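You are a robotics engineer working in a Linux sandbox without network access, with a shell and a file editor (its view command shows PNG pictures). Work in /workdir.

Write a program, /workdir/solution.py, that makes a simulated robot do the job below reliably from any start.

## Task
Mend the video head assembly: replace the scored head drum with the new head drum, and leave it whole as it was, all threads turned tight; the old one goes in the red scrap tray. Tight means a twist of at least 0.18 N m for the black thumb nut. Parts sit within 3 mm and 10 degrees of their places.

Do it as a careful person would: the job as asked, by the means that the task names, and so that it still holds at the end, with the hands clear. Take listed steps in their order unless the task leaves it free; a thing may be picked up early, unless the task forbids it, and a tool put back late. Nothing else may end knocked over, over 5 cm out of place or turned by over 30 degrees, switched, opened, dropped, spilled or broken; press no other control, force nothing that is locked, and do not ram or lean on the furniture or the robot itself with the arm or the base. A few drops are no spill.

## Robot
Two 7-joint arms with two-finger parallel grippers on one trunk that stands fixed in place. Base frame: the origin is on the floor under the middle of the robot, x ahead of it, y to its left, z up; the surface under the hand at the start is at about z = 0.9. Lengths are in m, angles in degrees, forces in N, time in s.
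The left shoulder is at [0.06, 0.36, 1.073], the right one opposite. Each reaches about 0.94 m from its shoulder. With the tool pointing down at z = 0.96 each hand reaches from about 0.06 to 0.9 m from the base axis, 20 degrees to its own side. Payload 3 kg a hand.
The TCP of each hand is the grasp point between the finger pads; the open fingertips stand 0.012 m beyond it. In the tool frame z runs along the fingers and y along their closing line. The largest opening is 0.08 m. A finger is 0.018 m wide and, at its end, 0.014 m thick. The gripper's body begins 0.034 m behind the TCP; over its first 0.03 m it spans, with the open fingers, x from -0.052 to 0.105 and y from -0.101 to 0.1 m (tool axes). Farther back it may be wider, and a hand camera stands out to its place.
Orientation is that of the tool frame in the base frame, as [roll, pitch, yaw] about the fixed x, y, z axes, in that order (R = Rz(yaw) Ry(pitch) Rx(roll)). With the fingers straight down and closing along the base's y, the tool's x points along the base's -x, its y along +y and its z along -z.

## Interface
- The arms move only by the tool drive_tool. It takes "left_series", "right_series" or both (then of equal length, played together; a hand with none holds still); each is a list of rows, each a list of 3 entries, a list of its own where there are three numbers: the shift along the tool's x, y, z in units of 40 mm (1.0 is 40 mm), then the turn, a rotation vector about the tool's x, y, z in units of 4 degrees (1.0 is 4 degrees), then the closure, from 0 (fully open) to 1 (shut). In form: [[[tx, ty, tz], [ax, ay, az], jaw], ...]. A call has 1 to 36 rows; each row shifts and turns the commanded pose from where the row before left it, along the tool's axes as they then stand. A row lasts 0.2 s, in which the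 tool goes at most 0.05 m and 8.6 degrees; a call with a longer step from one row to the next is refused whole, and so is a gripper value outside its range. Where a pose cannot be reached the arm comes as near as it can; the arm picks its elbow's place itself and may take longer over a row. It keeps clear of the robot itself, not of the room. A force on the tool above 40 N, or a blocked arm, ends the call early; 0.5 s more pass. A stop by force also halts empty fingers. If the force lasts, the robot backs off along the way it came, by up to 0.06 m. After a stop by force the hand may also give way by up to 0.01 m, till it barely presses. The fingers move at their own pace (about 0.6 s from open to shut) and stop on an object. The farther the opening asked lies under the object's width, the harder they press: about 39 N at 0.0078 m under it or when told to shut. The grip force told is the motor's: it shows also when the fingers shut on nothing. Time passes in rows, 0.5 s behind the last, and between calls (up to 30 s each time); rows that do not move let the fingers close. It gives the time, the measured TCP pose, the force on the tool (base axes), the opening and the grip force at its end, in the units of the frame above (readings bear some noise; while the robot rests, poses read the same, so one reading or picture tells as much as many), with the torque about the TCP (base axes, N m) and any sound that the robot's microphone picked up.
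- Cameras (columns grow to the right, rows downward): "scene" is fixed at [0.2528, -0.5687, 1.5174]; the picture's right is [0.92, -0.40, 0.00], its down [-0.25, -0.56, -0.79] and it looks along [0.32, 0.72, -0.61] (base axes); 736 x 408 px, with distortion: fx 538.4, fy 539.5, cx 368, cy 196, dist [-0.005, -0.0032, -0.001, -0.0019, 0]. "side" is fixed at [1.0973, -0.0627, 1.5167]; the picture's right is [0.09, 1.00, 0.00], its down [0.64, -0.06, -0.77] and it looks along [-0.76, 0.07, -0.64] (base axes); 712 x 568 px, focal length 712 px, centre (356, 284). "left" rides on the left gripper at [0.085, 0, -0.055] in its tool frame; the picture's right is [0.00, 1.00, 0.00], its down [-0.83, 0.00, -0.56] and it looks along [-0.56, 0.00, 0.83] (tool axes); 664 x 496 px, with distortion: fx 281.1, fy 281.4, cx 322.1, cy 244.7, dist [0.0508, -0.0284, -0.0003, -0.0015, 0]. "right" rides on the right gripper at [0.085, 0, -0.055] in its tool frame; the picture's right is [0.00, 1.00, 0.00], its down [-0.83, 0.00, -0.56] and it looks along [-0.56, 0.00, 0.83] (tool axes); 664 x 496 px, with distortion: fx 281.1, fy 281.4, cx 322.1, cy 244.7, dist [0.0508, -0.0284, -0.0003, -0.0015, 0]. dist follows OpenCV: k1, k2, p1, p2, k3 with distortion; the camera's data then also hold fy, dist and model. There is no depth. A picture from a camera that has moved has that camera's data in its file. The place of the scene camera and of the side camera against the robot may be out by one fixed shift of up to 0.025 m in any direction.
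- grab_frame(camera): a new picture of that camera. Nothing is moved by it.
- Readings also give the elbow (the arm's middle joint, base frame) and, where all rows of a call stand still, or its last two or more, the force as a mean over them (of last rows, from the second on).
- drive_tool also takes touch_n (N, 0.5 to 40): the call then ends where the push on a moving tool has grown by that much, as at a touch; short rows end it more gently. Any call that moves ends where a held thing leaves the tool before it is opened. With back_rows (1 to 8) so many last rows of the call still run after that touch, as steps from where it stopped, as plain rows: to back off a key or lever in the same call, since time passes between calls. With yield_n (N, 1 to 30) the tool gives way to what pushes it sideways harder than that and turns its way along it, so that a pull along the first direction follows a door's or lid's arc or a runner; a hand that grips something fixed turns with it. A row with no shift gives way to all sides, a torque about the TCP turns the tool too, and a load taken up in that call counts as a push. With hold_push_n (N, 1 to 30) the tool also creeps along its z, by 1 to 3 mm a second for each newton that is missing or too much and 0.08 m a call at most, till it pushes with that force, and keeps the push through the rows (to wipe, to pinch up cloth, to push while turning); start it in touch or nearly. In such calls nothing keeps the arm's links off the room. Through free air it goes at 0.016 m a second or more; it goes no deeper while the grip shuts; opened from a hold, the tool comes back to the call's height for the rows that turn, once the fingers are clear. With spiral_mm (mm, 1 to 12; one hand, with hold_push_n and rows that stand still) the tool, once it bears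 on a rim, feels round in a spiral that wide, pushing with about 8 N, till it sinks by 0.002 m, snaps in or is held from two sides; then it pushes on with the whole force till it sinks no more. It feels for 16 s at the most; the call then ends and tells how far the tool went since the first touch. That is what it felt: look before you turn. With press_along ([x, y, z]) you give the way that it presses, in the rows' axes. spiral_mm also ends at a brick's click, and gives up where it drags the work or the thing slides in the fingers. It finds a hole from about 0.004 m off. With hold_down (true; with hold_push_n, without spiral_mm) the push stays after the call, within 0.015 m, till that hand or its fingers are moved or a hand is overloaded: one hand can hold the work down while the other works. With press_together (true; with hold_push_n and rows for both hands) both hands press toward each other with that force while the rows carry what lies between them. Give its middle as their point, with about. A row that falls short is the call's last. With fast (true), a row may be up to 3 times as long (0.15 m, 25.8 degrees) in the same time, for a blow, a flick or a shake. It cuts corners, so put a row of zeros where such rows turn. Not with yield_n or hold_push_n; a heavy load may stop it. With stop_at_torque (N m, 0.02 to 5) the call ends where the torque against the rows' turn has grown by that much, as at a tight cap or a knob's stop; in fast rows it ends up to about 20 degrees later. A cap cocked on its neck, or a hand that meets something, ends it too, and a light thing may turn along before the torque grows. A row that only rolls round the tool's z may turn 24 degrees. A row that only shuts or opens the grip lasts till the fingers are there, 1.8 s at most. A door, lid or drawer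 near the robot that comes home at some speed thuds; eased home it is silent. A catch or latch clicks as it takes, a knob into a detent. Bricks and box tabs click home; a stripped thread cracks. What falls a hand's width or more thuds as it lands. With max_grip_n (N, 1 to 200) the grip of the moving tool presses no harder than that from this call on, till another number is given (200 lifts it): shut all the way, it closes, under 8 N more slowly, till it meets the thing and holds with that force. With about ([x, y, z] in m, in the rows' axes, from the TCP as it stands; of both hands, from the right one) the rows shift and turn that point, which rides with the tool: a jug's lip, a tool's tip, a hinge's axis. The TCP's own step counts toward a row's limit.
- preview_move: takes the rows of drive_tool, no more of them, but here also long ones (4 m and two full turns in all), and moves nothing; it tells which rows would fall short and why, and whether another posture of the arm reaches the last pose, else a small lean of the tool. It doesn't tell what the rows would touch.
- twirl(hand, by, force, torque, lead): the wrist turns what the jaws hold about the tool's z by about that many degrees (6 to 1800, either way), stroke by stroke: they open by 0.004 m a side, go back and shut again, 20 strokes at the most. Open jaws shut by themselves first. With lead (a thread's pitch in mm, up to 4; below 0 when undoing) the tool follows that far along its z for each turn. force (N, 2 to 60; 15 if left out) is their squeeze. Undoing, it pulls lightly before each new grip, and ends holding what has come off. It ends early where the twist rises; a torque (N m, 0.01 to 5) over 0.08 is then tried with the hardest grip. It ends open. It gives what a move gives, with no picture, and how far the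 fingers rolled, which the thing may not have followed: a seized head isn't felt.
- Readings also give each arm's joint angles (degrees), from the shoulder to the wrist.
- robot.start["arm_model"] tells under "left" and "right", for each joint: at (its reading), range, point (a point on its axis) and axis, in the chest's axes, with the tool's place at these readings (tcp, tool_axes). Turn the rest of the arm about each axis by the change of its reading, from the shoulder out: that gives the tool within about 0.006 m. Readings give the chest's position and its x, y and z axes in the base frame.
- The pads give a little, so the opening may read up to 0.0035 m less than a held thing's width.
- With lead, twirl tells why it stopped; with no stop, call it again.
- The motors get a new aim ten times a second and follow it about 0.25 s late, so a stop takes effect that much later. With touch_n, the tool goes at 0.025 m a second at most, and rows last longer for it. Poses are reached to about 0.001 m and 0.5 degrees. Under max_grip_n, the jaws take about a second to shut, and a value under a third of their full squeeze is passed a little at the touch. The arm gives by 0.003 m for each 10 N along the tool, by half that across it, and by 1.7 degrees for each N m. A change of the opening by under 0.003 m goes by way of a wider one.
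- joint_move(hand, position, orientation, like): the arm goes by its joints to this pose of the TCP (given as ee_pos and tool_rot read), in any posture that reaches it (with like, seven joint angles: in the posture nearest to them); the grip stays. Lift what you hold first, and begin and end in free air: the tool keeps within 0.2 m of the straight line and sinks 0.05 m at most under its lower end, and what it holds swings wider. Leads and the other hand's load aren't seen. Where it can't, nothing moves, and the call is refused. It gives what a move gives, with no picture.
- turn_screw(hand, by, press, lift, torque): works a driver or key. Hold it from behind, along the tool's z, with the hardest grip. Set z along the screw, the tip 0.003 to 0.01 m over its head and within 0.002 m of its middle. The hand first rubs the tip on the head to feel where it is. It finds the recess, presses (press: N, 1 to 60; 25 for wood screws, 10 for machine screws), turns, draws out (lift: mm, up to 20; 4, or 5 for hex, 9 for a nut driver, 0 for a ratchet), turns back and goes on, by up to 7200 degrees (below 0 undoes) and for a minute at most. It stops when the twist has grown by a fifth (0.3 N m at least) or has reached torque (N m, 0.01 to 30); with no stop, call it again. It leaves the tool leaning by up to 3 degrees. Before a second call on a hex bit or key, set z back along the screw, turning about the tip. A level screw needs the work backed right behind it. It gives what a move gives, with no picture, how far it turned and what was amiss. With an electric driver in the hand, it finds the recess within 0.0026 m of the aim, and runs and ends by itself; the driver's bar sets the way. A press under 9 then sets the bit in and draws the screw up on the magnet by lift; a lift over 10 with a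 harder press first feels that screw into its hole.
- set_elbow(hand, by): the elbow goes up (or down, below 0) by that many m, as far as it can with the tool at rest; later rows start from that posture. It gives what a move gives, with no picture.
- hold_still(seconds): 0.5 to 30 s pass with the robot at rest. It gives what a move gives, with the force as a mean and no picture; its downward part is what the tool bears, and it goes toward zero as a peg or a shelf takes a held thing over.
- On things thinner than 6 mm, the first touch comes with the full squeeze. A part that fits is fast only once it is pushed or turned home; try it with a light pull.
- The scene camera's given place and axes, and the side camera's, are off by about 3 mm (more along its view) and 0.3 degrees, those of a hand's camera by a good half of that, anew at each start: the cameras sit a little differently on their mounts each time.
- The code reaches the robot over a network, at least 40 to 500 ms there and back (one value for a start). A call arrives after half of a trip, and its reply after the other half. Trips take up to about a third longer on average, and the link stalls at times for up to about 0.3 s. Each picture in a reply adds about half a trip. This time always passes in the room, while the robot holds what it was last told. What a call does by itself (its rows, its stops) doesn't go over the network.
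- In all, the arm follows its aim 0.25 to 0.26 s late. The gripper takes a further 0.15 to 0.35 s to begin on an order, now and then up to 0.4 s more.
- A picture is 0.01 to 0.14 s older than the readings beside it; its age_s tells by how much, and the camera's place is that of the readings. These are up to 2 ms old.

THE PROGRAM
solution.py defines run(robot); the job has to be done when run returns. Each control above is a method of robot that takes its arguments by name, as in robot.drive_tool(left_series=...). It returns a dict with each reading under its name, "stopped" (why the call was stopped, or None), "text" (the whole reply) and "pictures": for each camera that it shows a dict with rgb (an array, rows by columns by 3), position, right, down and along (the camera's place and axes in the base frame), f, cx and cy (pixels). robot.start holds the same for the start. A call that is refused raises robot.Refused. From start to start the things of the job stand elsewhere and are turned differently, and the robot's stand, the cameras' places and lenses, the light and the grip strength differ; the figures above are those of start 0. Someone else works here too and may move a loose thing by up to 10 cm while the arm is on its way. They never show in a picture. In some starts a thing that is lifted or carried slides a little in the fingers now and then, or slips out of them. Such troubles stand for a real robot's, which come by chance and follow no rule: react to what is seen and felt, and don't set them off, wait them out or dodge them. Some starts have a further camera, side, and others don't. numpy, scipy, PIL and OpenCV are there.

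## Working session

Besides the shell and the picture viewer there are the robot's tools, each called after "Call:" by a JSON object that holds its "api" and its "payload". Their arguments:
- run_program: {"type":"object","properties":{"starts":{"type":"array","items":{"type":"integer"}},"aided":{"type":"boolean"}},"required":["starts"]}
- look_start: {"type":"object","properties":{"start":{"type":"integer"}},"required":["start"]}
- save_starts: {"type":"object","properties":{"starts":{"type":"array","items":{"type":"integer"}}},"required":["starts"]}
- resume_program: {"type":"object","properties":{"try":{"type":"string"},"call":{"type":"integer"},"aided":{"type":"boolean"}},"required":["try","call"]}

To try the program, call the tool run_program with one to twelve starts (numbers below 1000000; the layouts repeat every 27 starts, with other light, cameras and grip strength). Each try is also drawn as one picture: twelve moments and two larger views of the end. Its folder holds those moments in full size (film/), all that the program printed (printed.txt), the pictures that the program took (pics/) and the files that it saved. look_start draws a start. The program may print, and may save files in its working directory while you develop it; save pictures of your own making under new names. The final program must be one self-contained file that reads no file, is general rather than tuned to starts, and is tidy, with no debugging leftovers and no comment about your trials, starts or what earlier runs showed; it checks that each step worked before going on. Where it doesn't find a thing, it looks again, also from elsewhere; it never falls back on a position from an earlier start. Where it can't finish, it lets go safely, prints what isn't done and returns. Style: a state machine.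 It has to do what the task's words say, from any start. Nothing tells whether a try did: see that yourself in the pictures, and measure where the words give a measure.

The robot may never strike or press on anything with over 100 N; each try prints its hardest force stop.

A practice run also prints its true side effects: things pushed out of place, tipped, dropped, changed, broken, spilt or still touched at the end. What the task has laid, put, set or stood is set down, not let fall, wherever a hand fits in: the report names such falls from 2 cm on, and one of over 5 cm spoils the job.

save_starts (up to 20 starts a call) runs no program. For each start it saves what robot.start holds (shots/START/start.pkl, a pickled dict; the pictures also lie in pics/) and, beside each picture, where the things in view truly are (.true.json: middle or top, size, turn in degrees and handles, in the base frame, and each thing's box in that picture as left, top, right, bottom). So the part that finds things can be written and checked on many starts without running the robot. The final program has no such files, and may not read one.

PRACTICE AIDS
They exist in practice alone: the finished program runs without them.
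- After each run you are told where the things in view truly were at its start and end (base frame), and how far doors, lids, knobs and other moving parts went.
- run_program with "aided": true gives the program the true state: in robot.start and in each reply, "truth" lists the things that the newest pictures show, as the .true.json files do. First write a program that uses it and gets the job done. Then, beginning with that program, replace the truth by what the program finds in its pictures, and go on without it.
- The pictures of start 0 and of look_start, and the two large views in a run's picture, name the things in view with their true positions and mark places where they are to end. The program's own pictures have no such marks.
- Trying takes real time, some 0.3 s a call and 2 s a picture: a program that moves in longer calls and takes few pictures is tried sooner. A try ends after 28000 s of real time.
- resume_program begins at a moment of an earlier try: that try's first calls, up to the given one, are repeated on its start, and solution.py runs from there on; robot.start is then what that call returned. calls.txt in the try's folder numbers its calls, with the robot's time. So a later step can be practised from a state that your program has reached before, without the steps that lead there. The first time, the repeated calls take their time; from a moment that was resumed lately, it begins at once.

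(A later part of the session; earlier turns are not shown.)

```bash
cd /workdir; cat > summ.py <<'E'
import json,glob,pickle
for s in range(27):
    th={}
    for f in glob.glob(f'shots/{s}/pics/*.true.json'):
        for t in json.load(open(f))['things']:
            if 'centre' in t: th[t['name']]=t
    d=pickle.load(open(f'shots/{s}/start.pkl','rb'))
    print(s, list(d['pictures']), d['left_ee_pos'], d['right_ee_pos'], d['chest position'])
    for n,t in th.items():
        if 'cell' in n and n!='cell block': continue
        print('   ',n,t['centre'],t.get('size'),t.get('yaw'),t.get('foot_top_z'))
E
python3 summ.py
```

```text
0 ['scene', 'right', 'left', 'side'] [0.6234, 0.1915, 1.2033] [0.5764, -0.2189, 1.2225] [0.0, -0.0, 1.073]
    video head stand [0.6, -0.017, 0.946] [0.13, 0.11, 0.092] -115.0 [0.9, 0.992]
    new head drum [0.555, 0.146, 0.908] [0.054, 0.054, 0.016] -53.0 [0.9, 0.916]
    brass flywheel disc [0.599, -0.02, 0.972] [0.041, 0.041, 0.012] -115.0 [0.966, 0.978]
    black thumb nut [0.599, -0.02, 0.985] [0.025, 0.025, 0.014] -115.0 [0.978, 0.992]
    orange brush arm [0.611, 0.006, 0.991] [0.067, 0.02, 0.02] -115.0 [0.981, 1.001]
    scored head drum [0.599, -0.02, 0.958] [0.054, 0.054, 0.016] -115.0 [0.95, 0.966]
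    red scrap tray [0.657, -0.21, 0.912] [0.1, 0.1, 0.024] -96.0 [0.9, 0.924]
    lens cloth [0.623, -0.372, 0.9] None None None
    cell block [0.83, 0.24, 0.912] [0.15, 0.07, 0.024] -90.0 [0.9, 0.924]
1 ['scene', 'right', 'left', 'side'] [0.5369, 0.3725, 1.1615] [0.4691, -0.1242, 1.256] [-0.0, 0.0, 1.0729]
    video head stand [0.766, 0.114, 0.946] [0.13, 0.11, 0.092] -103.0 [0.9, 0.992]
    new head drum [0.807, 0.243, 0.908] [0.054, 0.054, 0.016] -16.0 [0.9, 0.916]
    brass flywheel disc [0.765, 0.111, 0.972] [0.041, 0.041, 0.012] -103.0 [0.966, 0.978]
    black thumb nut [0.765, 0.111, 0.985] [0.025, 0.025, 0.014] -103.0 [0.978, 0.992]
    orange brush arm [0.772, 0.139, 0.991] [0.067, 0.02, 0.02] -103.0 [0.981, 1.001]
    scored head drum [0.765, 0.111, 0.958] [0.054, 0.054, 0.016] -103.0 [0.95, 0.966]
    red scrap tray [0.703, -0.059, 0.912] [0.1, 0.1, 0.024] -86.0 [0.9, 0.924]
2 ['scene', 'right', 'left', 'side'] [0.6107, 0.1296, 1.2486] [0.524, -0.3437, 1.2422] [-0.0, -0.0002, 1.0728]
    video head stand [0.688, -0.065, 0.946] [0.13, 0.11, 0.092] -111.0 [0.9, 0.992]
    new head drum [0.838, 0.062, 0.908] [0.054, 0.054, 0.016] -62.0 [0.9, 0.916]
    brass flywheel disc [0.687, -0.068, 0.972] [0.041, 0.041, 0.012] -111.0 [0.966, 0.978]
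    black thumb nut [0.687, -0.068, 0.985] [0.025, 0.025, 0.014] -111.0 [0.978, 0.992]
    orange brush arm [0.698, -0.041, 0.991] [0.067, 0.02, 0.02] -111.0 [0.981, 1.001]
    scored head drum [0.687, -0.068, 0.958] [0.054, 0.054, 0.016] -111.0 [0.95, 0.966]
    red scrap tray [0.72, -0.241, 0.912] [0.1, 0.1, 0.024] -83.0 [0.9, 0.924]
    lens cloth [0.723, -0.422, 0.9] None None None
3 ['scene', 'right', 'left', 'side'] [0.5809, 0.1908, 1.1933] [0.5397, -0.3277, 1.2616] [0.0002, 0.0, 1.0729]
    video head stand [0.637, -0.094, 0.946] [0.13, 0.11, 0.092] -111.0 [0.9, 0.992]
    new head drum [0.79, -0.008, 0.908] [0.054, 0.054, 0.016] 127.0 [0.9, 0.916]
    brass flywheel disc [0.636, -0.097, 0.972] [0.041, 0.041, 0.012] -111.0 [0.966, 0.978]
    black thumb nut [0.636, -0.097, 0.985] [0.025, 0.025, 0.014] -111.0 [0.978, 0.992]
    orange brush arm [0.646, -0.07, 0.991] [0.067, 0.02, 0.02] -111.0 [0.981, 1.001]
    scored head drum [0.636, -0.097, 0.958] [0.054, 0.054, 0.016] -111.0 [0.95, 0.966]
    camera battery [0.87, 0.35, 0.936] [0.04, 0.058, 0.072] -90.0 [0.9, 0.972]
    lens cloth [0.673, -0.472, 0.9] None None None
    cell block [0.88, 0.14, 0.912] [0.15, 0.07, 0.024] -90.0 [0.9, 0.924]
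4 ['scene', 'right', 'left', 'side'] [0.4748, 0.2977, 1.209] [0.5497, -0.19, 1.2052] [0.0, 0.0001, 1.073]
    video head stand [0.743, 0.063, 0.946] [0.13, 0.11, 0.092] -84.0 [0.9, 0.992]
    new head drum [0.865, 0.064, 0.908] [0.054, 0.054, 0.016] -138.0 [0.9, 0.916]
    brass flywheel disc [0.744, 0.06, 0.972] [0.041, 0.041, 0.012] -84.0 [0.966, 0.978]
    black thumb nut [0.744, 0.06, 0.985] [0.025, 0.025, 0.014] -84.0 [0.978, 0.992]
    orange brush arm [0.741, 0.088, 0.991] [0.067, 0.02, 0.02] -84.0 [0.981, 1.001]
    scored head drum [0.744, 0.06, 0.958] [0.054, 0.054, 0.016] -84.0 [0.95, 0.966]
    red scrap tray [0.788, -0.108, 0.912] [0.1, 0.1, 0.024] -96.0 [0.9, 0.924]
    lens cloth [0.773, -0.322, 0.9] None None None
5 ['scene', 'right', 'left', 'side'] [0.4808, 0.3027, 1.2044] [0.6507, -0.1858, 1.1907] [-0.0001, 0.0001, 1.0731]
    video head stand [0.679, 0.196, 0.946] [0.13, 0.11, 0.092] -94.0 [0.9, 0.992]
    new head drum [0.671, -0.009, 0.908] [0.054, 0.054, 0.016] 36.0 [0.9, 0.916]
    brass flywheel disc [0.679, 0.193, 0.972] [0.041, 0.041, 0.012] -94.0 [0.966, 0.978]
    black thumb nut [0.679, 0.193, 0.985] [0.025, 0.025, 0.014] -94.0 [0.978, 0.992]
    orange brush arm [0.681, 0.221, 0.991] [0.067, 0.02, 0.02] -94.0 [0.981, 1.001]
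    scored head drum [0.679, 0.193, 0.958] [0.054, 0.054, 0.016] -94.0 [0.95, 0.966]
    lens cloth [0.723, -0.272, 0.9] None None None
    red scrap tray [0.79, -0.059, 0.912] [0.1, 0.1, 0.024] 70.0 [0.9, 0.924]
    cleaning sponge [0.93, -0.2, 0.914] [0.07, 0.05, 0.028] -90.0 [0.9, 0.928]
    polarising filter [0.92, -0.08, 0.903] [0.08, 0.08, 0.006] 0.0 [0.9, 0.906]
    lens cap [0.95, 0.03, 0.984] [0.078, 0.078, 0.016] 0.0 [0.976, 0.992]
    camera lens [0.95, 0.03, 0.937] [0.076, 0.076, 0.075] 0.0 [0.9, 0.975]
    tape drawer [0.779, -0.3, 0.775] None None None
6 ['scene', 'right', 'left', 'side'] [0.6507, 0.2248, 1.2079] [0.4701, -0.311, 1.2433] [-0.0, -0.0001, 1.073]
    video head stand [0.783, -0.065, 0.946] [0.13, 0.11, 0.092] -83.0 [0.9, 0.992]
    new head drum [0.646, -0.039, 0.908] [0.054, 0.054, 0.016] 177.0 [0.9, 0.916]
    brass flywheel disc [0.783, -0.067, 0.972] [0.041, 0.041, 0.012] -83.0 [0.966, 0.978]
    black thumb nut [0.783, -0.067, 0.985] [0.025, 0.025, 0.014] -83.0 [0.978, 0.992]
    orange brush arm [0.78, -0.039, 0.991] [0.067, 0.02, 0.02] -83.0 [0.981, 1.001]
    scored head drum [0.783, -0.067, 0.958] [0.054, 0.054, 0.016] -83.0 [0.95, 0.966]
    camera battery [0.92, 0.4, 0.936] [0.04, 0.058, 0.072] -90.0 [0.9, 0.972]
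    cell block [0.93, 0.19, 0.912] [0.15, 0.07, 0.024] -90.0 [0.9, 0.924]
    red scrap tray [0.727, -0.243, 0.912] [0.1, 0.1, 0.024] -89.0 [0.9, 0.924]
7 ['scene', 'right', 'left', 'side'] [0.4794, 0.1921, 1.2063] [0.5914, -0.2797, 1.1646] [-0.0001, -0.0001, 1.073]
    video head stand [0.576, 0.052, 0.946] [0.13, 0.11, 0.092] -77.0 [0.9, 0.992]
    new head drum [0.72, 0.012, 0.908] [0.054, 0.054, 0.016] 121.0 [0.9, 0.916]
    brass flywheel disc [0.577, 0.049, 0.972] [0.041, 0.041, 0.012] -77.0 [0.966, 0.978]
    black thumb nut [0.577, 0.049, 0.985] [0.025, 0.025, 0.014] -77.0 [0.978, 0.992]
    orange brush arm [0.571, 0.077, 0.991] [0.067, 0.02, 0.02] -77.0 [0.981, 1.001]
    scored head drum [0.577, 0.049, 0.958] [0.054, 0.054, 0.016] -77.0 [0.95, 0.966]
    lens cloth [0.623, -0.322, 0.9] None None None
    red scrap tray [0.615, -0.145, 0.912] [0.1, 0.1, 0.024] -71.0 [0.9, 0.924]
    cleaning sponge [0.83, -0.25, 0.914] [0.07, 0.05, 0.028] -90.0 [0.9, 0.928]
    polarising filter [0.82, -0.13, 0.903] [0.08, 0.08, 0.006] 0.0 [0.9, 0.906]
    circuit board [0.86, -0.43, 0.908] [0.11, 0.08, 0.017] -90.0 [0.9, 0.917]
    tape drawer [0.679, -0.35, 0.775] None None None
    lens cap [0.85, -0.02, 0.984] [0.078, 0.078, 0.016] 0.0 [0.976, 0.992]
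    camera lens [0.85, -0.02, 0.937] [0.076, 0.076, 0.075] 0.0 [0.9, 0.975]
8 ['scene', 'right', 'left', 'side'] [0.4884, 0.1761, 1.219] [0.5191, -0.1931, 1.2021] [0.0001, 0.0002, 1.0731]
    video head stand [0.706, -0.038, 0.946] [0.13, 0.11, 0.092] -77.0 [0.9, 0.992]
    new head drum [0.655, 0.154, 0.908] [0.054, 0.054, 0.016] 162.0 [0.9, 0.916]
    brass flywheel disc [0.707, -0.041, 0.972] [0.041, 0.041, 0.012] -77.0 [0.966, 0.978]
    black thumb nut [0.707, -0.041, 0.985] [0.025, 0.025, 0.014] -77.0 [0.978, 0.992]
    orange brush arm [0.7, -0.014, 0.991] [0.067, 0.02, 0.02] -77.0 [0.981, 1.001]
    scored head drum [0.707, -0.041, 0.958] [0.054, 0.054, 0.016] -77.0 [0.95, 0.966]
    red scrap tray [0.752, -0.192, 0.912] [0.1, 0.1, 0.024] -75.0 [0.9, 0.924]
    lens cloth [0.673, -0.372, 0.9] None None None
9 ['scene', 'right', 'left', 'side'] [0.5479, 0.2001, 1.2232] [0.6652, -0.2043, 1.22] [0.0001, 0.0, 1.0731]
    video head stand [0.68, 0.02, 0.946] [0.13, 0.11, 0.092] -91.0 [0.9, 0.992]
    new head drum [0.793, 0.178, 0.908] [0.054, 0.054, 0.016] -137.0 [0.9, 0.916]
    brass flywheel disc [0.679, 0.017, 0.972] [0.041, 0.041, 0.012] -91.0 [0.966, 0.978]
    black thumb nut [0.679, 0.017, 0.985] [0.025, 0.025, 0.014] -91.0 [0.978, 0.992]
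    orange brush arm [0.68, 0.046, 0.991] [0.067, 0.02, 0.02] -91.0 [0.981, 1.001]
    scored head drum [0.679, 0.017, 0.958] [0.054, 0.054, 0.016] -91.0 [0.95, 0.966]
    red scrap tray [0.74, -0.13, 0.912] [0.1, 0.1, 0.024] -170.0 [0.9, 0.924]
    lens cloth [0.723, -0.372, 0.9] None None None
    lens cap [0.95, -0.07, 0.984] [0.078, 0.078, 0.016] 0.0 [0.976, 0.992]
    polarising filter [0.92, -0.18, 0.903] [0.08, 0.08, 0.006] 0.0 [0.9, 0.906]
    cleaning sponge [0.93, -0.3, 0.914] [0.07, 0.05, 0.028] -90.0 [0.9, 0.928]
    camera lens [0.95, -0.07, 0.937] [0.076, 0.076, 0.075] 0.0 [0.9, 0.975]
10 ['scene', 'right', 'left', 'side'] [0.5124, 0.173, 1.2144] [0.5176, -0.181, 1.2183] [-0.0, 0.0001, 1.073]
    video head stand [0.686, -0.013, 0.946] [0.13, 0.11, 0.092] -86.0 [0.9, 0.992]
    new head drum [0.562, 0.058, 0.908] [0.054, 0.054, 0.016] -42.0 [0.9, 0.916]
    brass flywheel disc [0.686, -0.016, 0.972] [0.041, 0.041, 0.012] -86.0 [0.966, 0.978]
    black thumb nut [0.686, -0.016, 0.985] [0.025, 0.025, 0.014] -86.0 [0.978, 0.992]
    orange brush arm [0.684, 0.012, 0.991] [0.067, 0.02, 0.02] -86.0 [0.981, 1.001]
    scored head drum [0.686, -0.016, 0.958] [0.054, 0.054, 0.016] -86.0 [0.95, 0.966]
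    red scrap tray [0.703, -0.209, 0.912] [0.1, 0.1, 0.024] -91.0 [0.9, 0.924]
    lens cloth [0.623, -0.372, 0.9] None None None
    lens cap [0.85, -0.07, 0.984] [0.078, 0.078, 0.016] 0.0 [0.976, 0.992]
    polarising filter [0.82, -0.18, 0.903] [0.08, 0.08, 0.006] 0.0 [0.9, 0.906]
11 ['scene', 'right', 'left', 'side'] [0.5791, 0.2405, 1.1887] [0.6017, -0.1915, 1.1589] [0.0, -0.0, 1.0731]
    video head stand [0.741, 0.029, 0.946] [0.13, 0.11, 0.092] -91.0 [0.9, 0.992]
    new head drum [0.65, 0.165, 0.908] [0.054, 0.054, 0.016] -130.0 [0.9, 0.916]
    brass flywheel disc [0.741, 0.026, 0.972] [0.041, 0.041, 0.012] -91.0 [0.966, 0.978]
    black thumb nut [0.741, 0.026, 0.985] [0.025, 0.025, 0.014] -91.0 [0.978, 0.992]
    orange brush arm [0.742, 0.054, 0.991] [0.067, 0.02, 0.02] -91.0 [0.981, 1.001]
    scored head drum [0.741, 0.026, 0.958] [0.054, 0.054, 0.016] -91.0 [0.95, 0.966]
    red scrap tray [0.723, -0.15, 0.912] [0.1, 0.1, 0.024] -107.0 [0.9, 0.924]
    lens cloth [0.673, -0.322, 0.9] None None None
    cleaning sponge [0.88, -0.25, 0.914] [0.07, 0.05, 0.028] -90.0 [0.9, 0.928]
    polarising filter [0.87, -0.13, 0.903] [0.08, 0.08, 0.006] 0.0 [0.9, 0.906]
    lens cap [0.9, -0.02, 0.984] [0.078, 0.078, 0.016] 0.0 [0.976, 0.992]
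12 ['scene', 'right', 'left', 'side'] [0.5616, 0.2684, 1.1911] [0.5293, -0.2196, 1.2052] [-0.0, -0.0001, 1.073]
    video head stand [0.674, 0.109, 0.946] [0.13, 0.11, 0.092] -85.0 [0.9, 0.992]
    new head drum [0.687, -0.026, 0.908] [0.054, 0.054, 0.016] -23.0 [0.9, 0.916]
    brass flywheel disc [0.674, 0.106, 0.972] [0.041, 0.041, 0.012] -85.0 [0.966, 0.978]
    black thumb nut [0.674, 0.106, 0.985] [0.025, 0.025, 0.014] -85.0 [0.978, 0.992]
    orange brush arm [0.671, 0.135, 0.991] [0.067, 0.02, 0.02] -85.0 [0.981, 1.001]
    scored head drum [0.674, 0.106, 0.958] [0.054, 0.054, 0.016] -85.0 [0.95, 0.966]
    lens cloth [0.723, -0.322, 0.9] None None None
    red scrap tray [0.791, -0.147, 0.912] [0.1, 0.1, 0.024] -100.0 [0.9, 0.924]
13 ['scene', 'right', 'left', 'side'] [0.5108, 0.2365, 1.2591] [0.5852, -0.1376, 1.1918] [-0.0001, -0.0, 1.0731]
    video head stand [0.59, 0.081, 0.946] [0.13, 0.11, 0.092] -81.0 [0.9, 0.992]
    new head drum [0.713, 0.225, 0.908] [0.054, 0.054, 0.016] -96.0 [0.9, 0.916]
    brass flywheel disc [0.591, 0.078, 0.972] [0.041, 0.041, 0.012] -81.0 [0.966, 0.978]
    black thumb nut [0.591, 0.078, 0.985] [0.025, 0.025, 0.014] -81.0 [0.978, 0.992]
    orange brush arm [0.587, 0.106, 0.991] [0.067, 0.02, 0.02] -81.0 [0.981, 1.001]
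    scored head drum [0.591, 0.078, 0.958] [0.054, 0.054, 0.016] -81.0 [0.95, 0.966]
    red scrap tray [0.654, -0.107, 0.912] [0.1, 0.1, 0.024] -26.0 [0.9, 0.924]
    lens cloth [0.623, -0.322, 0.9] None None None
    lens cap [0.85, -0.02, 0.984] [0.078, 0.078, 0.016] 0.0 [0.976, 0.992]
    polarising filter [0.82, -0.13, 0.903] [0.08, 0.08, 0.006] 0.0 [0.9, 0.906]
    camera lens [0.85, -0.02, 0.937] [0.076, 0.076, 0.075] 0.0 [0.9, 0.975]
    cleaning sponge [0.83, -0.25, 0.914] [0.07, 0.05, 0.028] -90.0 [0.9, 0.928]
14 ['scene', 'right', 'left', 'side'] [0.5247, 0.186, 1.2069] [0.5068, -0.2415, 1.2244] [0.0, 0.0, 1.073]
    video head stand [0.734, -0.098, 0.946] [0.13, 0.11, 0.092] -87.0 [0.9, 0.992]
    new head drum [0.785, 0.076, 0.908] [0.054, 0.054, 0.016] -122.0 [0.9, 0.916]
    brass flywheel disc [0.734, -0.101, 0.972] [0.041, 0.041, 0.012] -87.0 [0.966, 0.978]
    black thumb nut [0.734, -0.101, 0.985] [0.025, 0.025, 0.014] -87.0 [0.978, 0.992]
    orange brush arm [0.732, -0.072, 0.991] [0.067, 0.02, 0.02] -87.0 [0.981, 1.001]
    scored head drum [0.734, -0.101, 0.958] [0.054, 0.054, 0.016] -87.0 [0.95, 0.966]
    red scrap tray [0.758, -0.259, 0.912] [0.1, 0.1, 0.024] -83.0 [0.9, 0.924]
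    lens cloth [0.723, -0.422, 0.9] None None None
15 ['scene', 'right', 'left', 'side'] [0.4899, 0.29, 1.1961] [0.6521, -0.22, 1.2337] [0.0001, -0.0, 1.0731]
    video head stand [0.754, 0.045, 0.946] [0.13, 0.11, 0.092] -78.0 [0.9, 0.992]
    new head drum [0.782, 0.201, 0.908] [0.054, 0.054, 0.016] 120.0 [0.9, 0.916]
    brass flywheel disc [0.754, 0.042, 0.972] [0.041, 0.041, 0.012] -78.0 [0.966, 0.978]
    black thumb nut [0.754, 0.042, 0.985] [0.025, 0.025, 0.014] -78.0 [0.978, 0.992]
    orange brush arm [0.749, 0.07, 0.991] [0.067, 0.02, 0.02] -78.0 [0.981, 1.001]
    scored head drum [0.754, 0.042, 0.958] [0.054, 0.054, 0.016] -78.0 [0.95, 0.966]
    red scrap tray [0.742, -0.122, 0.912] [0.1, 0.1, 0.024] -58.0 [0.9, 0.924]
    lens cloth [0.723, -0.322, 0.9] None None None
    cleaning sponge [0.93, -0.25, 0.914] [0.07, 0.05, 0.028] -90.0 [0.9, 0.928]
    polarising filter [0.92, -0.13, 0.903] [0.08, 0.08, 0.006] 0.0 [0.9, 0.906]
    lens cap [0.95, -0.02, 0.984] [0.078, 0.078, 0.016] 0.0 [0.976, 0.992]
16 ['scene', 'right', 'left', 'side'] [0.6007, 0.2502, 1.1787] [0.5694, -0.2963, 1.2113] [0.0001, 0.0001, 1.0729]
    video head stand [0.591, 0.023, 0.946] [0.13, 0.11, 0.092] -103.0 [0.9, 0.992]
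    new head drum [0.741, -0.006, 0.908] [0.054, 0.054, 0.016] -169.0 [0.9, 0.916]
    brass flywheel disc [0.59, 0.02, 0.972] [0.041, 0.041, 0.012] -103.0 [0.966, 0.978]
    black thumb nut [0.59, 0.02, 0.985] [0.025, 0.025, 0.014] -103.0 [0.978, 0.992]
    orange brush arm [0.597, 0.048, 0.991] [0.067, 0.02, 0.02] -103.0 [0.981, 1.001]
    scored head drum [0.59, 0.02, 0.958] [0.054, 0.054, 0.016] -103.0 [0.95, 0.966]
    lens cloth [0.623, -0.322, 0.9] None None None
    cell block [0.83, 0.29, 0.912] [0.15, 0.07, 0.024] -90.0 [0.9, 0.924]
    red scrap tray [0.695, -0.135, 0.912] [0.1, 0.1, 0.024] -98.0 [0.9, 0.924]
17 ['scene', 'right', 'left', 'side'] [0.5918, 0.2773, 1.2591] [0.6214, -0.2676, 1.1895] [-0.0, 0.0, 1.0731]
    video head stand [0.75, -0.036, 0.946] [0.13, 0.11, 0.092] -102.0 [0.9, 0.992]
    new head drum [0.723, 0.133, 0.908] [0.054, 0.054, 0.016] 171.0 [0.9, 0.916]
    brass flywheel disc [0.749, -0.039, 0.972] [0.041, 0.041, 0.012] -102.0 [0.966, 0.978]
    black thumb nut [0.749, -0.039, 0.985] [0.025, 0.025, 0.014] -102.0 [0.978, 0.992]
    orange brush arm [0.755, -0.011, 0.991] [0.067, 0.02, 0.02] -102.0 [0.981, 1.001]
    scored head drum [0.749, -0.039, 0.958] [0.054, 0.054, 0.016] -102.0 [0.95, 0.966]
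    red scrap tray [0.658, -0.213, 0.912] [0.1, 0.1, 0.024] -99.0 [0.9, 0.924]
    lens cloth [0.673, -0.372, 0.9] None None None
    cleaning sponge [0.88, -0.3, 0.914] [0.07, 0.05, 0.028] -90.0 [0.9, 0.928]
    polarising filter [0.87, -0.18, 0.903] [0.08, 0.08, 0.006] 0.0 [0.9, 0.906]
    lens cap [0.9, -0.07, 0.984] [0.078, 0.078, 0.016] 0.0 [0.976, 0.992]
    camera lens [0.9, -0.07, 0.937] [0.076, 0.076, 0.075] 0.0 [0.9, 0.975]
18 ['scene', 'right', 'left', 'side'] [0.4903, 0.1681, 1.1862] [0.47, -0.207, 1.2346] [-0.0, -0.0001, 1.0732]
    video head stand [0.647, -0.02, 0.946] [0.13, 0.11, 0.092] -74.0 [0.9, 0.992]
    new head drum [0.79, 0.127, 0.908] [0.054, 0.054, 0.016] -15.0 [0.9, 0.916]
    brass flywheel disc [0.648, -0.023, 0.972] [0.041, 0.041, 0.012] -74.0 [0.966, 0.978]
    black thumb nut [0.648, -0.023, 0.985] [0.025, 0.025, 0.014] -74.0 [0.978, 0.992]
    orange brush arm [0.64, 0.004, 0.991] [0.067, 0.02, 0.02] -74.0 [0.981, 1.001]
    scored head drum [0.648, -0.023, 0.958] [0.054, 0.054, 0.016] -74.0 [0.95, 0.966]
    lens cloth [0.673, -0.372, 0.9] None None None
19 ['scene', 'right', 'left', 'side'] [0.4684, 0.127, 1.2548] [0.5796, -0.3703, 1.2152] [-0.0, 0.0, 1.0727]
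    video head stand [0.653, -0.065, 0.946] [0.13, 0.11, 0.092] -71.0 [0.9, 0.992]
    new head drum [0.72, 0.171, 0.908] [0.054, 0.054, 0.016] 103.0 [0.9, 0.916]
    brass flywheel disc [0.654, -0.068, 0.972] [0.041, 0.041, 0.012] -71.0 [0.966, 0.978]
    black thumb nut [0.654, -0.068, 0.985] [0.025, 0.025, 0.014] -71.0 [0.978, 0.992]
    orange brush arm [0.645, -0.041, 0.991] [0.067, 0.02, 0.02] -71.0 [0.981, 1.001]
    scored head drum [0.654, -0.068, 0.958] [0.054, 0.054, 0.016] -71.0 [0.95, 0.966]
    lens cloth [0.673, -0.422, 0.9] None None None
    red scrap tray [0.758, -0.246, 0.912] [0.1, 0.1, 0.024] -95.0 [0.9, 0.924]
    cleaning sponge [0.88, -0.35, 0.914] [0.07, 0.05, 0.028] -90.0 [0.9, 0.928]
    polarising filter [0.87, -0.23, 0.903] [0.08, 0.08, 0.006] 0.0 [0.9, 0.906]
20 ['scene', 'right', 'left', 'side'] [0.6018, 0.3152, 1.257] [0.4973, -0.2425, 1.1578] [-0.0001, -0.0001, 1.0731]
    video head stand [0.671, 0.015, 0.946] [0.13, 0.11, 0.092] -89.0 [0.9, 0.992]
    new head drum [0.715, 0.178, 0.908] [0.054, 0.054, 0.016] -91.0 [0.9, 0.916]
    brass flywheel disc [0.671, 0.012, 0.972] [0.041, 0.041, 0.012] -89.0 [0.966, 0.978]
    black thumb nut [0.671, 0.012, 0.985] [0.025, 0.025, 0.014] -89.0 [0.978, 0.992]
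    orange brush arm [0.67, 0.041, 0.991] [0.067, 0.02, 0.02] -89.0 [0.981, 1.001]
    scored head drum [0.671, 0.012, 0.958] [0.054, 0.054, 0.016] -89.0 [0.95, 0.966]
    lens cloth [0.723, -0.322, 0.9] None None None
    red scrap tray [0.753, -0.135, 0.912] [0.1, 0.1, 0.024] -69.0 [0.9, 0.924]
21 ['scene', 'right', 'left', 'side'] [0.5491, 0.3411, 1.2223] [0.4766, -0.0897, 1.2552] [-0.0, -0.0001, 1.0729]
    video head stand [0.682, 0.102, 0.946] [0.13, 0.11, 0.092] -79.0 [0.9, 0.992]
    new head drum [0.741, 0.249, 0.908] [0.054, 0.054, 0.016] -3.0 [0.9, 0.916]
    brass flywheel disc [0.682, 0.099, 0.972] [0.041, 0.041, 0.012] -79.0 [0.966, 0.978]
    black thumb nut [0.682, 0.099, 0.985] [0.025, 0.025, 0.014] -79.0 [0.978, 0.992]
    orange brush arm [0.677, 0.127, 0.991] [0.067, 0.02, 0.02] -79.0 [0.981, 1.001]
    scored head drum [0.682, 0.099, 0.958] [0.054, 0.054, 0.016] -79.0 [0.95, 0.966]
    red scrap tray [0.743, -0.106, 0.912] [0.1, 0.1, 0.024] -83.0 [0.9, 0.924]
    lens cloth [0.673, -0.272, 0.9] None None None
22 ['scene', 'right', 'left', 'side'] [0.6411, 0.239, 1.1984] [0.5183, -0.1566, 1.2155] [0.0, -0.0, 1.0731]
    video head stand [0.678, 0.017, 0.946] [0.13, 0.11, 0.092] -78.0 [0.9, 0.992]
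    new head drum [0.562, 0.22, 0.908] [0.054, 0.054, 0.016] 165.0 [0.9, 0.916]
    brass flywheel disc [0.679, 0.014, 0.972] [0.041, 0.041, 0.012] -78.0 [0.966, 0.978]
    black thumb nut [0.679, 0.014, 0.985] [0.025, 0.025, 0.014] -78.0 [0.978, 0.992]
    orange brush arm [0.673, 0.042, 0.991] [0.067, 0.02, 0.02] -78.0 [0.981, 1.001]
    scored head drum [0.679, 0.014, 0.958] [0.054, 0.054, 0.016] -78.0 [0.95, 0.966]
    red scrap tray [0.627, -0.135, 0.912] [0.1, 0.1, 0.024] -78.0 [0.9, 0.924]
    cell block [0.83, 0.29, 0.912] [0.15, 0.07, 0.024] -90.0 [0.9, 0.924]
23 ['scene', 'right', 'left', 'side'] [0.5843, 0.0961, 1.261] [0.4506, -0.3013, 1.1984] [-0.0001, 0.0001, 1.0729]
    video head stand [0.746, -0.124, 0.946] [0.13, 0.11, 0.092] -88.0 [0.9, 0.992]
    new head drum [0.731, 0.022, 0.908] [0.054, 0.054, 0.016] -150.0 [0.9, 0.916]
    brass flywheel disc [0.746, -0.127, 0.972] [0.041, 0.041, 0.012] -88.0 [0.966, 0.978]
    black thumb nut [0.746, -0.127, 0.985] [0.025, 0.025, 0.014] -88.0 [0.978, 0.992]
    orange brush arm [0.745, -0.098, 0.991] [0.067, 0.02, 0.02] -88.0 [0.981, 1.001]
    scored head drum [0.746, -0.127, 0.958] [0.054, 0.054, 0.016] -88.0 [0.95, 0.966]
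    red scrap tray [0.782, -0.274, 0.912] [0.1, 0.1, 0.024] -81.0 [0.9, 0.924]
24 ['scene', 'right', 'left', 'side'] [0.6466, 0.1638, 1.1721] [0.4874, -0.2917, 1.1943] [0.0, -0.0001, 1.0731]
    video head stand [0.756, -0.128, 0.946] [0.13, 0.11, 0.092] -106.0 [0.9, 0.992]
    new head drum [0.733, 0.099, 0.908] [0.054, 0.054, 0.016] -7.0 [0.9, 0.916]
    brass flywheel disc [0.755, -0.131, 0.972] [0.041, 0.041, 0.012] -106.0 [0.966, 0.978]
    black thumb nut [0.755, -0.131, 0.985] [0.025, 0.025, 0.014] -106.0 [0.978, 0.992]
    orange brush arm [0.763, -0.104, 0.991] [0.067, 0.02, 0.02] -106.0 [0.981, 1.001]
    scored head drum [0.755, -0.131, 0.958] [0.054, 0.054, 0.016] -106.0 [0.95, 0.966]
    red scrap tray [0.752, -0.298, 0.912] [0.1, 0.1, 0.024] -62.0 [0.9, 0.924]
    camera battery [0.97, 0.28, 0.936] [0.04, 0.058, 0.072] -90.0 [0.9, 0.972]
    cell block [0.98, 0.14, 0.912] [0.15, 0.07, 0.024] -90.0 [0.9, 0.924]
    media drawer [0.829, 0.13, 0.775] None None None
25 ['scene', 'right', 'left', 'side'] [0.5858, 0.2373, 1.2081] [0.4626, -0.2469, 1.2434] [-0.0002, 0.0, 1.0731]
    video head stand [0.665, -0.072, 0.946] [0.13, 0.11, 0.092] -57.0 [0.9, 0.992]
    new head drum [0.579, 0.072, 0.908] [0.054, 0.054, 0.016] -40.0 [0.9, 0.916]
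    brass flywheel disc [0.667, -0.075, 0.972] [0.041, 0.041, 0.012] -57.0 [0.966, 0.978]
    black thumb nut [0.667, -0.075, 0.985] [0.025, 0.025, 0.014] -57.0 [0.978, 0.992]
    orange brush arm [0.651, -0.051, 0.991] [0.067, 0.02, 0.02] -57.0 [0.981, 1.001]
    scored head drum [0.667, -0.075, 0.958] [0.054, 0.054, 0.016] -57.0 [0.95, 0.966]
    camera battery [0.82, 0.4, 0.936] [0.04, 0.058, 0.072] -90.0 [0.9, 0.972]
    red scrap tray [0.632, -0.241, 0.912] [0.1, 0.1, 0.024] -64.0 [0.9, 0.924]
    cell block [0.83, 0.19, 0.912] [0.15, 0.07, 0.024] -90.0 [0.9, 0.924]
26 ['scene', 'right', 'left', 'side'] [0.5357, 0.0757, 1.2578] [0.4108, -0.3181, 1.2609] [-0.0001, 0.0, 1.0731]
    video head stand [0.568, -0.086, 0.946] [0.13, 0.11, 0.092] -83.0 [0.9, 0.992]
    new head drum [0.766, -0.101, 0.908] [0.054, 0.054, 0.016] -82.0 [0.9, 0.916]
    brass flywheel disc [0.569, -0.089, 0.972] [0.041, 0.041, 0.012] -83.0 [0.966, 0.978]
    black thumb nut [0.569, -0.089, 0.985] [0.025, 0.025, 0.014] -83.0 [0.978, 0.992]
    orange brush arm [0.565, -0.061, 0.991] [0.067, 0.02, 0.02] -83.0 [0.981, 1.001]
    scored head drum [0.569, -0.089, 0.958] [0.054, 0.054, 0.016] -83.0 [0.95, 0.966]
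    lens cloth [0.623, -0.422, 0.9] None None None
```

```bash
cd /workdir; mkdir -p v; cat > crop.py <<'E'
import json,sys,cv2,numpy as np,pickle
def crops(s,name='video head stand',sz=480,pad=0.25):
    d=pickle.load(open(f'shots/{s}/start.pkl','rb'))
    out=[]
    for c in ['scene','side','left','right']:
        th=[t for t in json.load(open(f'shots/{s}/pics/000_{c}.true.json'))['things'] if t['name']==name and 'box' in t]
        if not th: out.append(np.zeros((sz,sz,3),np.uint8)); continue
        l,t,r,b=th[0]['box']; cx,cy=(l+r)/2,(t+b)/2; h=max(r-l,b-t)*(0.5+pad)
        k=sz/(2*h)
        M=np.array([[k,0,sz/2-k*cx],[0,k,sz/2-k*cy]])
        out.append(cv2.warpAffine(d['pictures'][c]['rgb'][:,:,::-1],M,(sz,sz),flags=cv2.INTER_CUBIC))
    return np.hstack(out)
if __name__=='__main__':
    cv2.imwrite('v/a.png',np.vstack([crops(s,pad=0.15) for s in [0,7,25]]))
    cv2.imwrite('v/b.png',np.vstack([crops(s,'new head drum',360) for s in [0,7,25]]))
E
python3 crop.py
```

```text
(no output)
```

View /workdir/v/a.png

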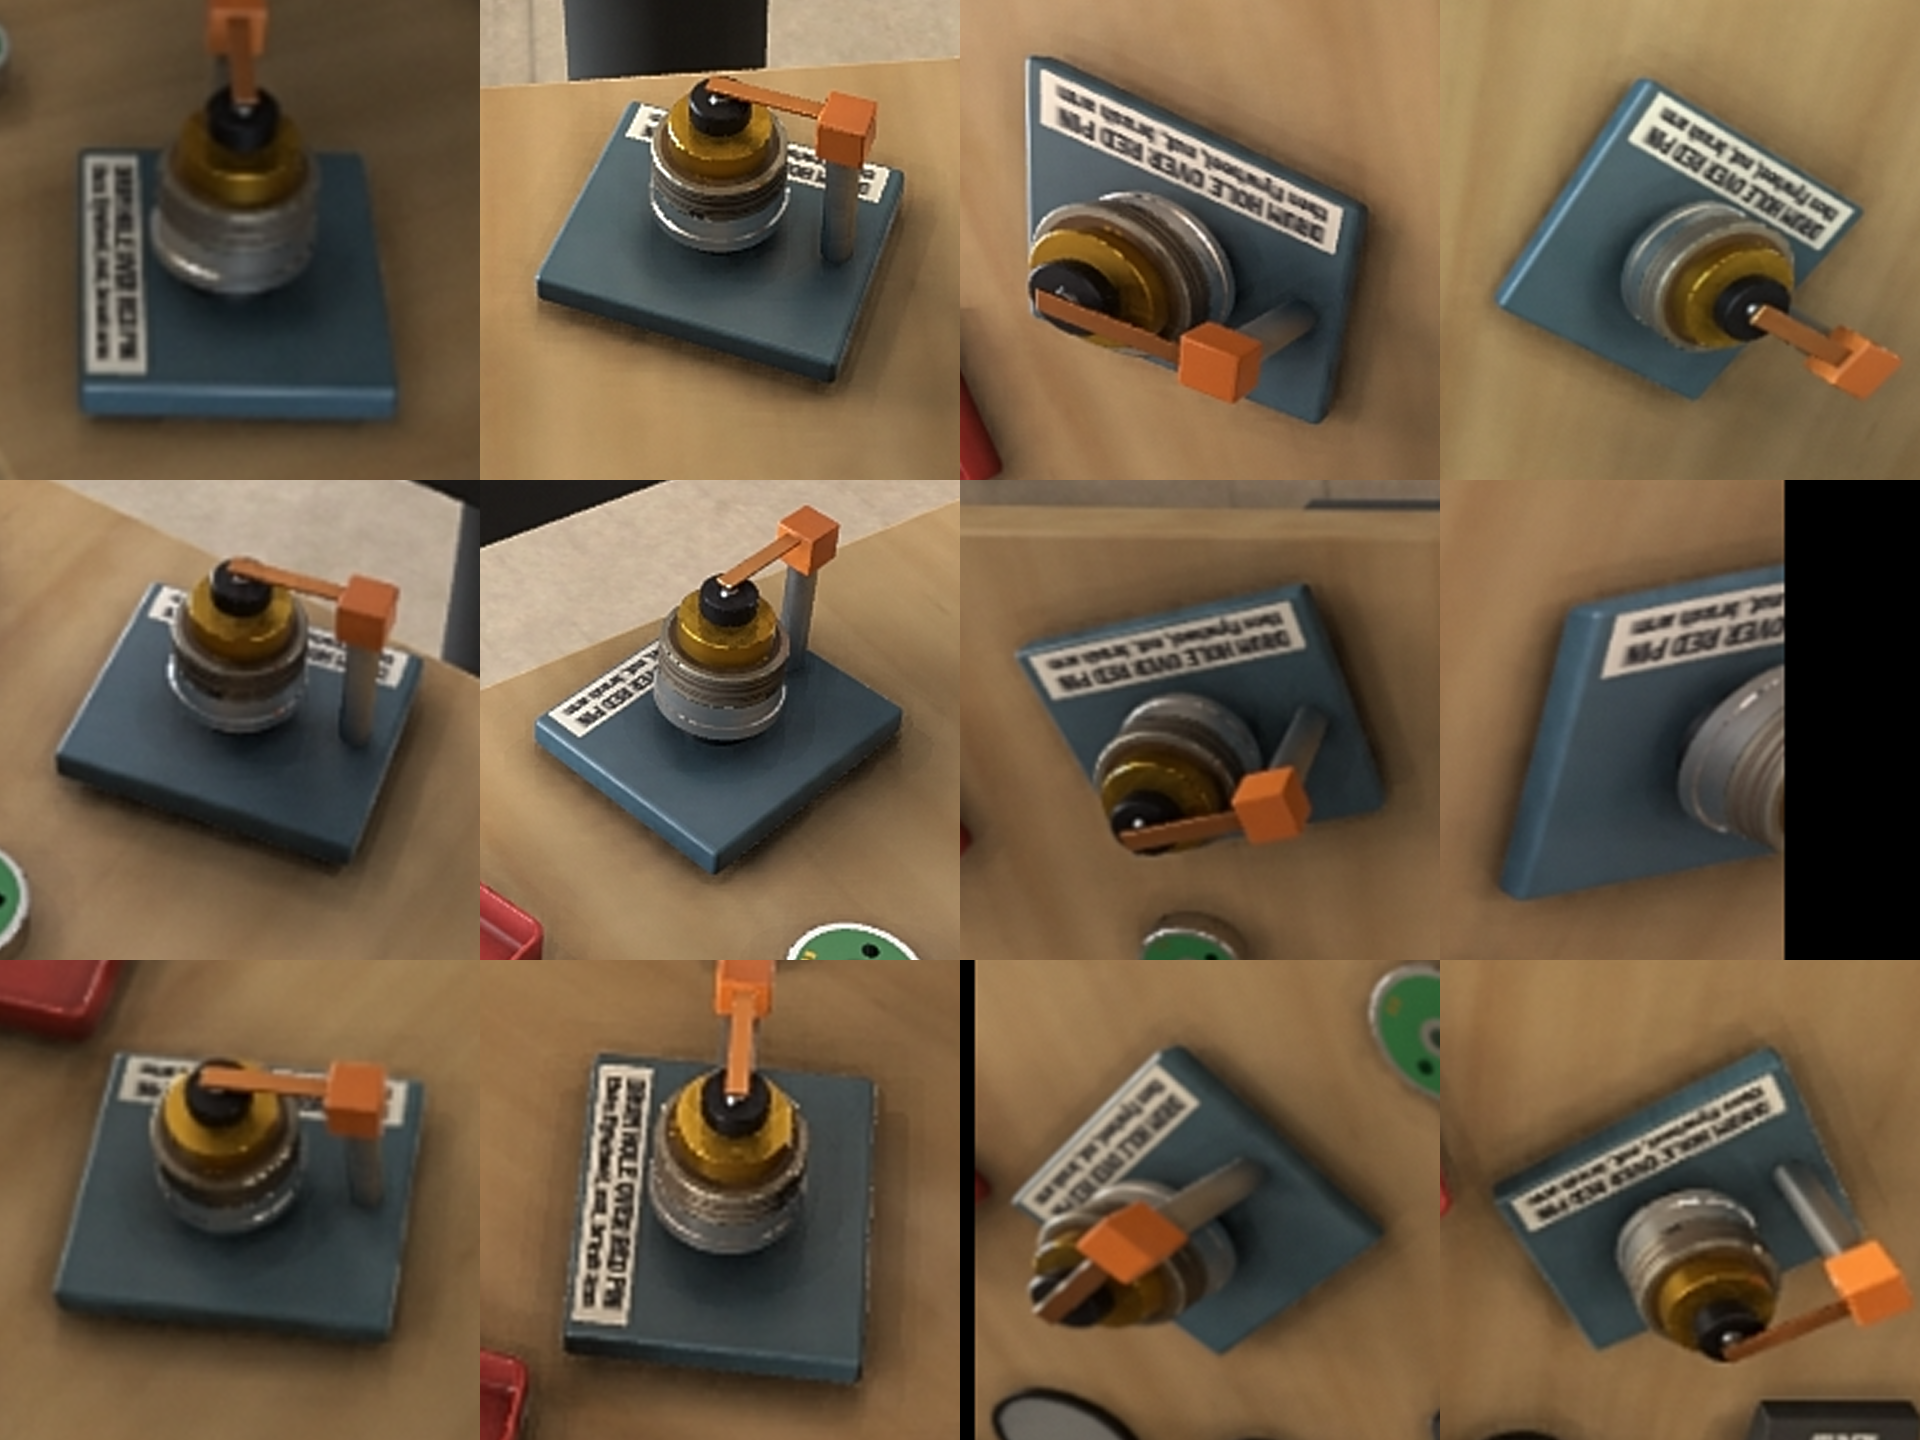

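View /workdir/v/b.png

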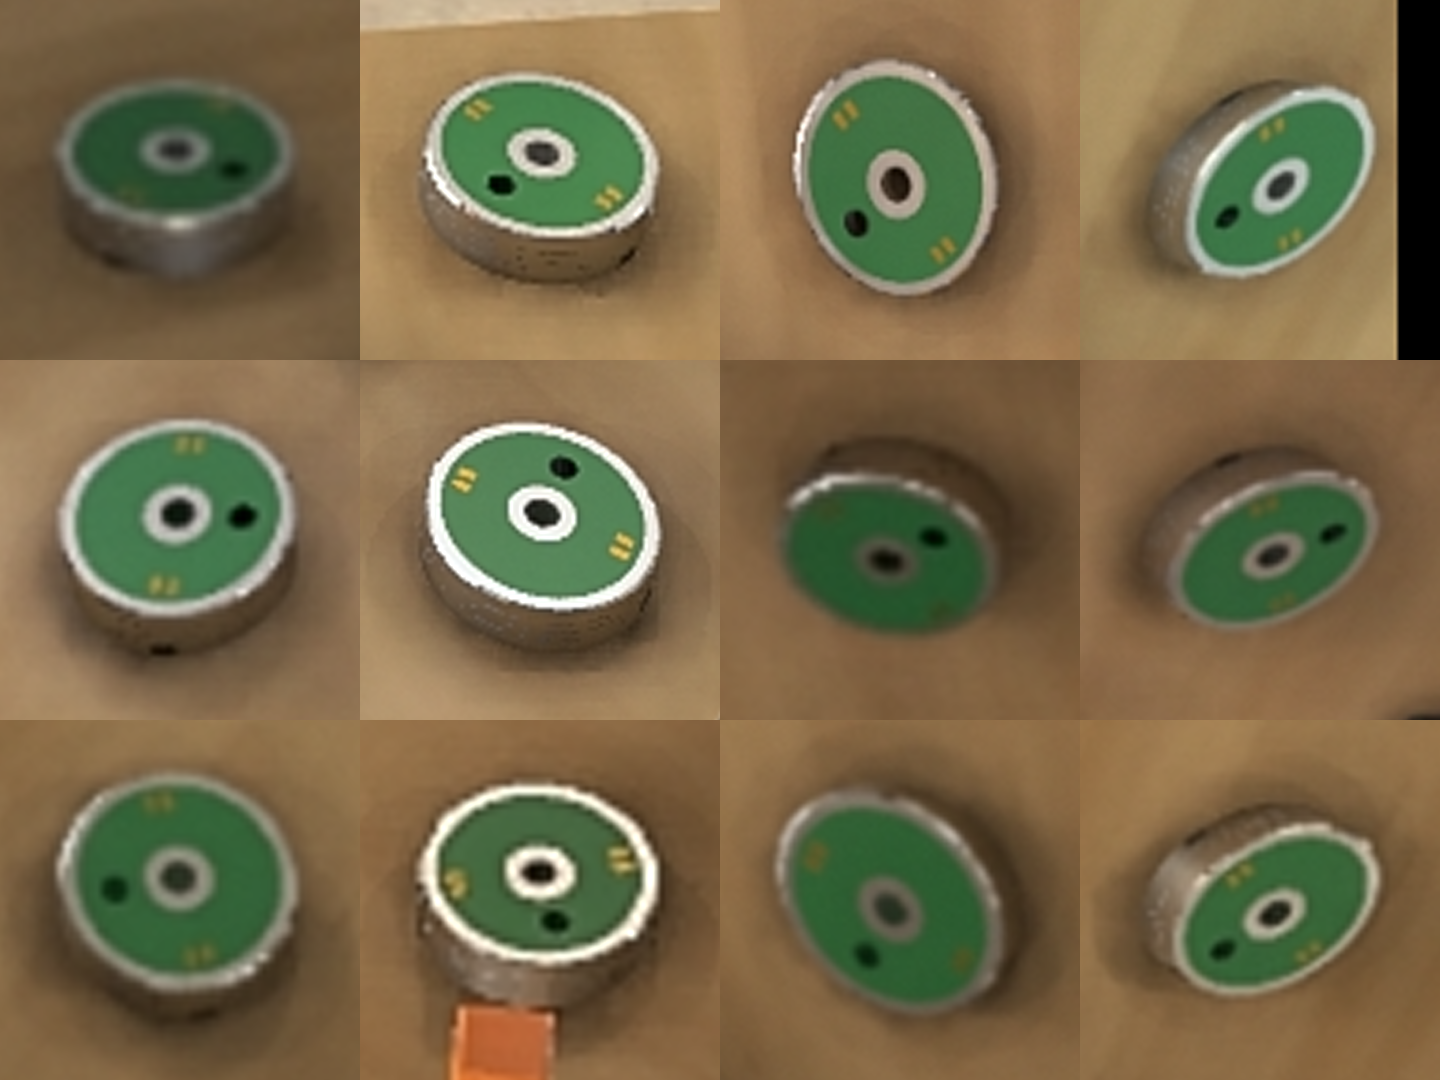

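```bash
cd /workdir; cat > ov.py <<'E'
import cv2,numpy as np,pickle
for k,rng in enumerate([range(0,9),range(9,18),range(18,27)]):
    rows=[]
    for s in rng:
        d=pickle.load(open(f'shots/{s}/start.pkl','rb'))
        ims=[cv2.resize(d['pictures'][c]['rgb'][:,:,::-1],(440,310),interpolation=cv2.INTER_AREA) for c in ['scene','side','right','left']]
        r=np.hstack(ims).copy(); cv2.putText(r,str(s),(5,25),0,0.9,(0,255,255),2); rows.append(r)
    cv2.imwrite(f'v/ov{k}a.png',np.vstack(rows[:5])); cv2.imwrite(f'v/ov{k}b.png',np.vstack(rows[5:]))
E
python3 ov.py
```

```text
(no output)
```

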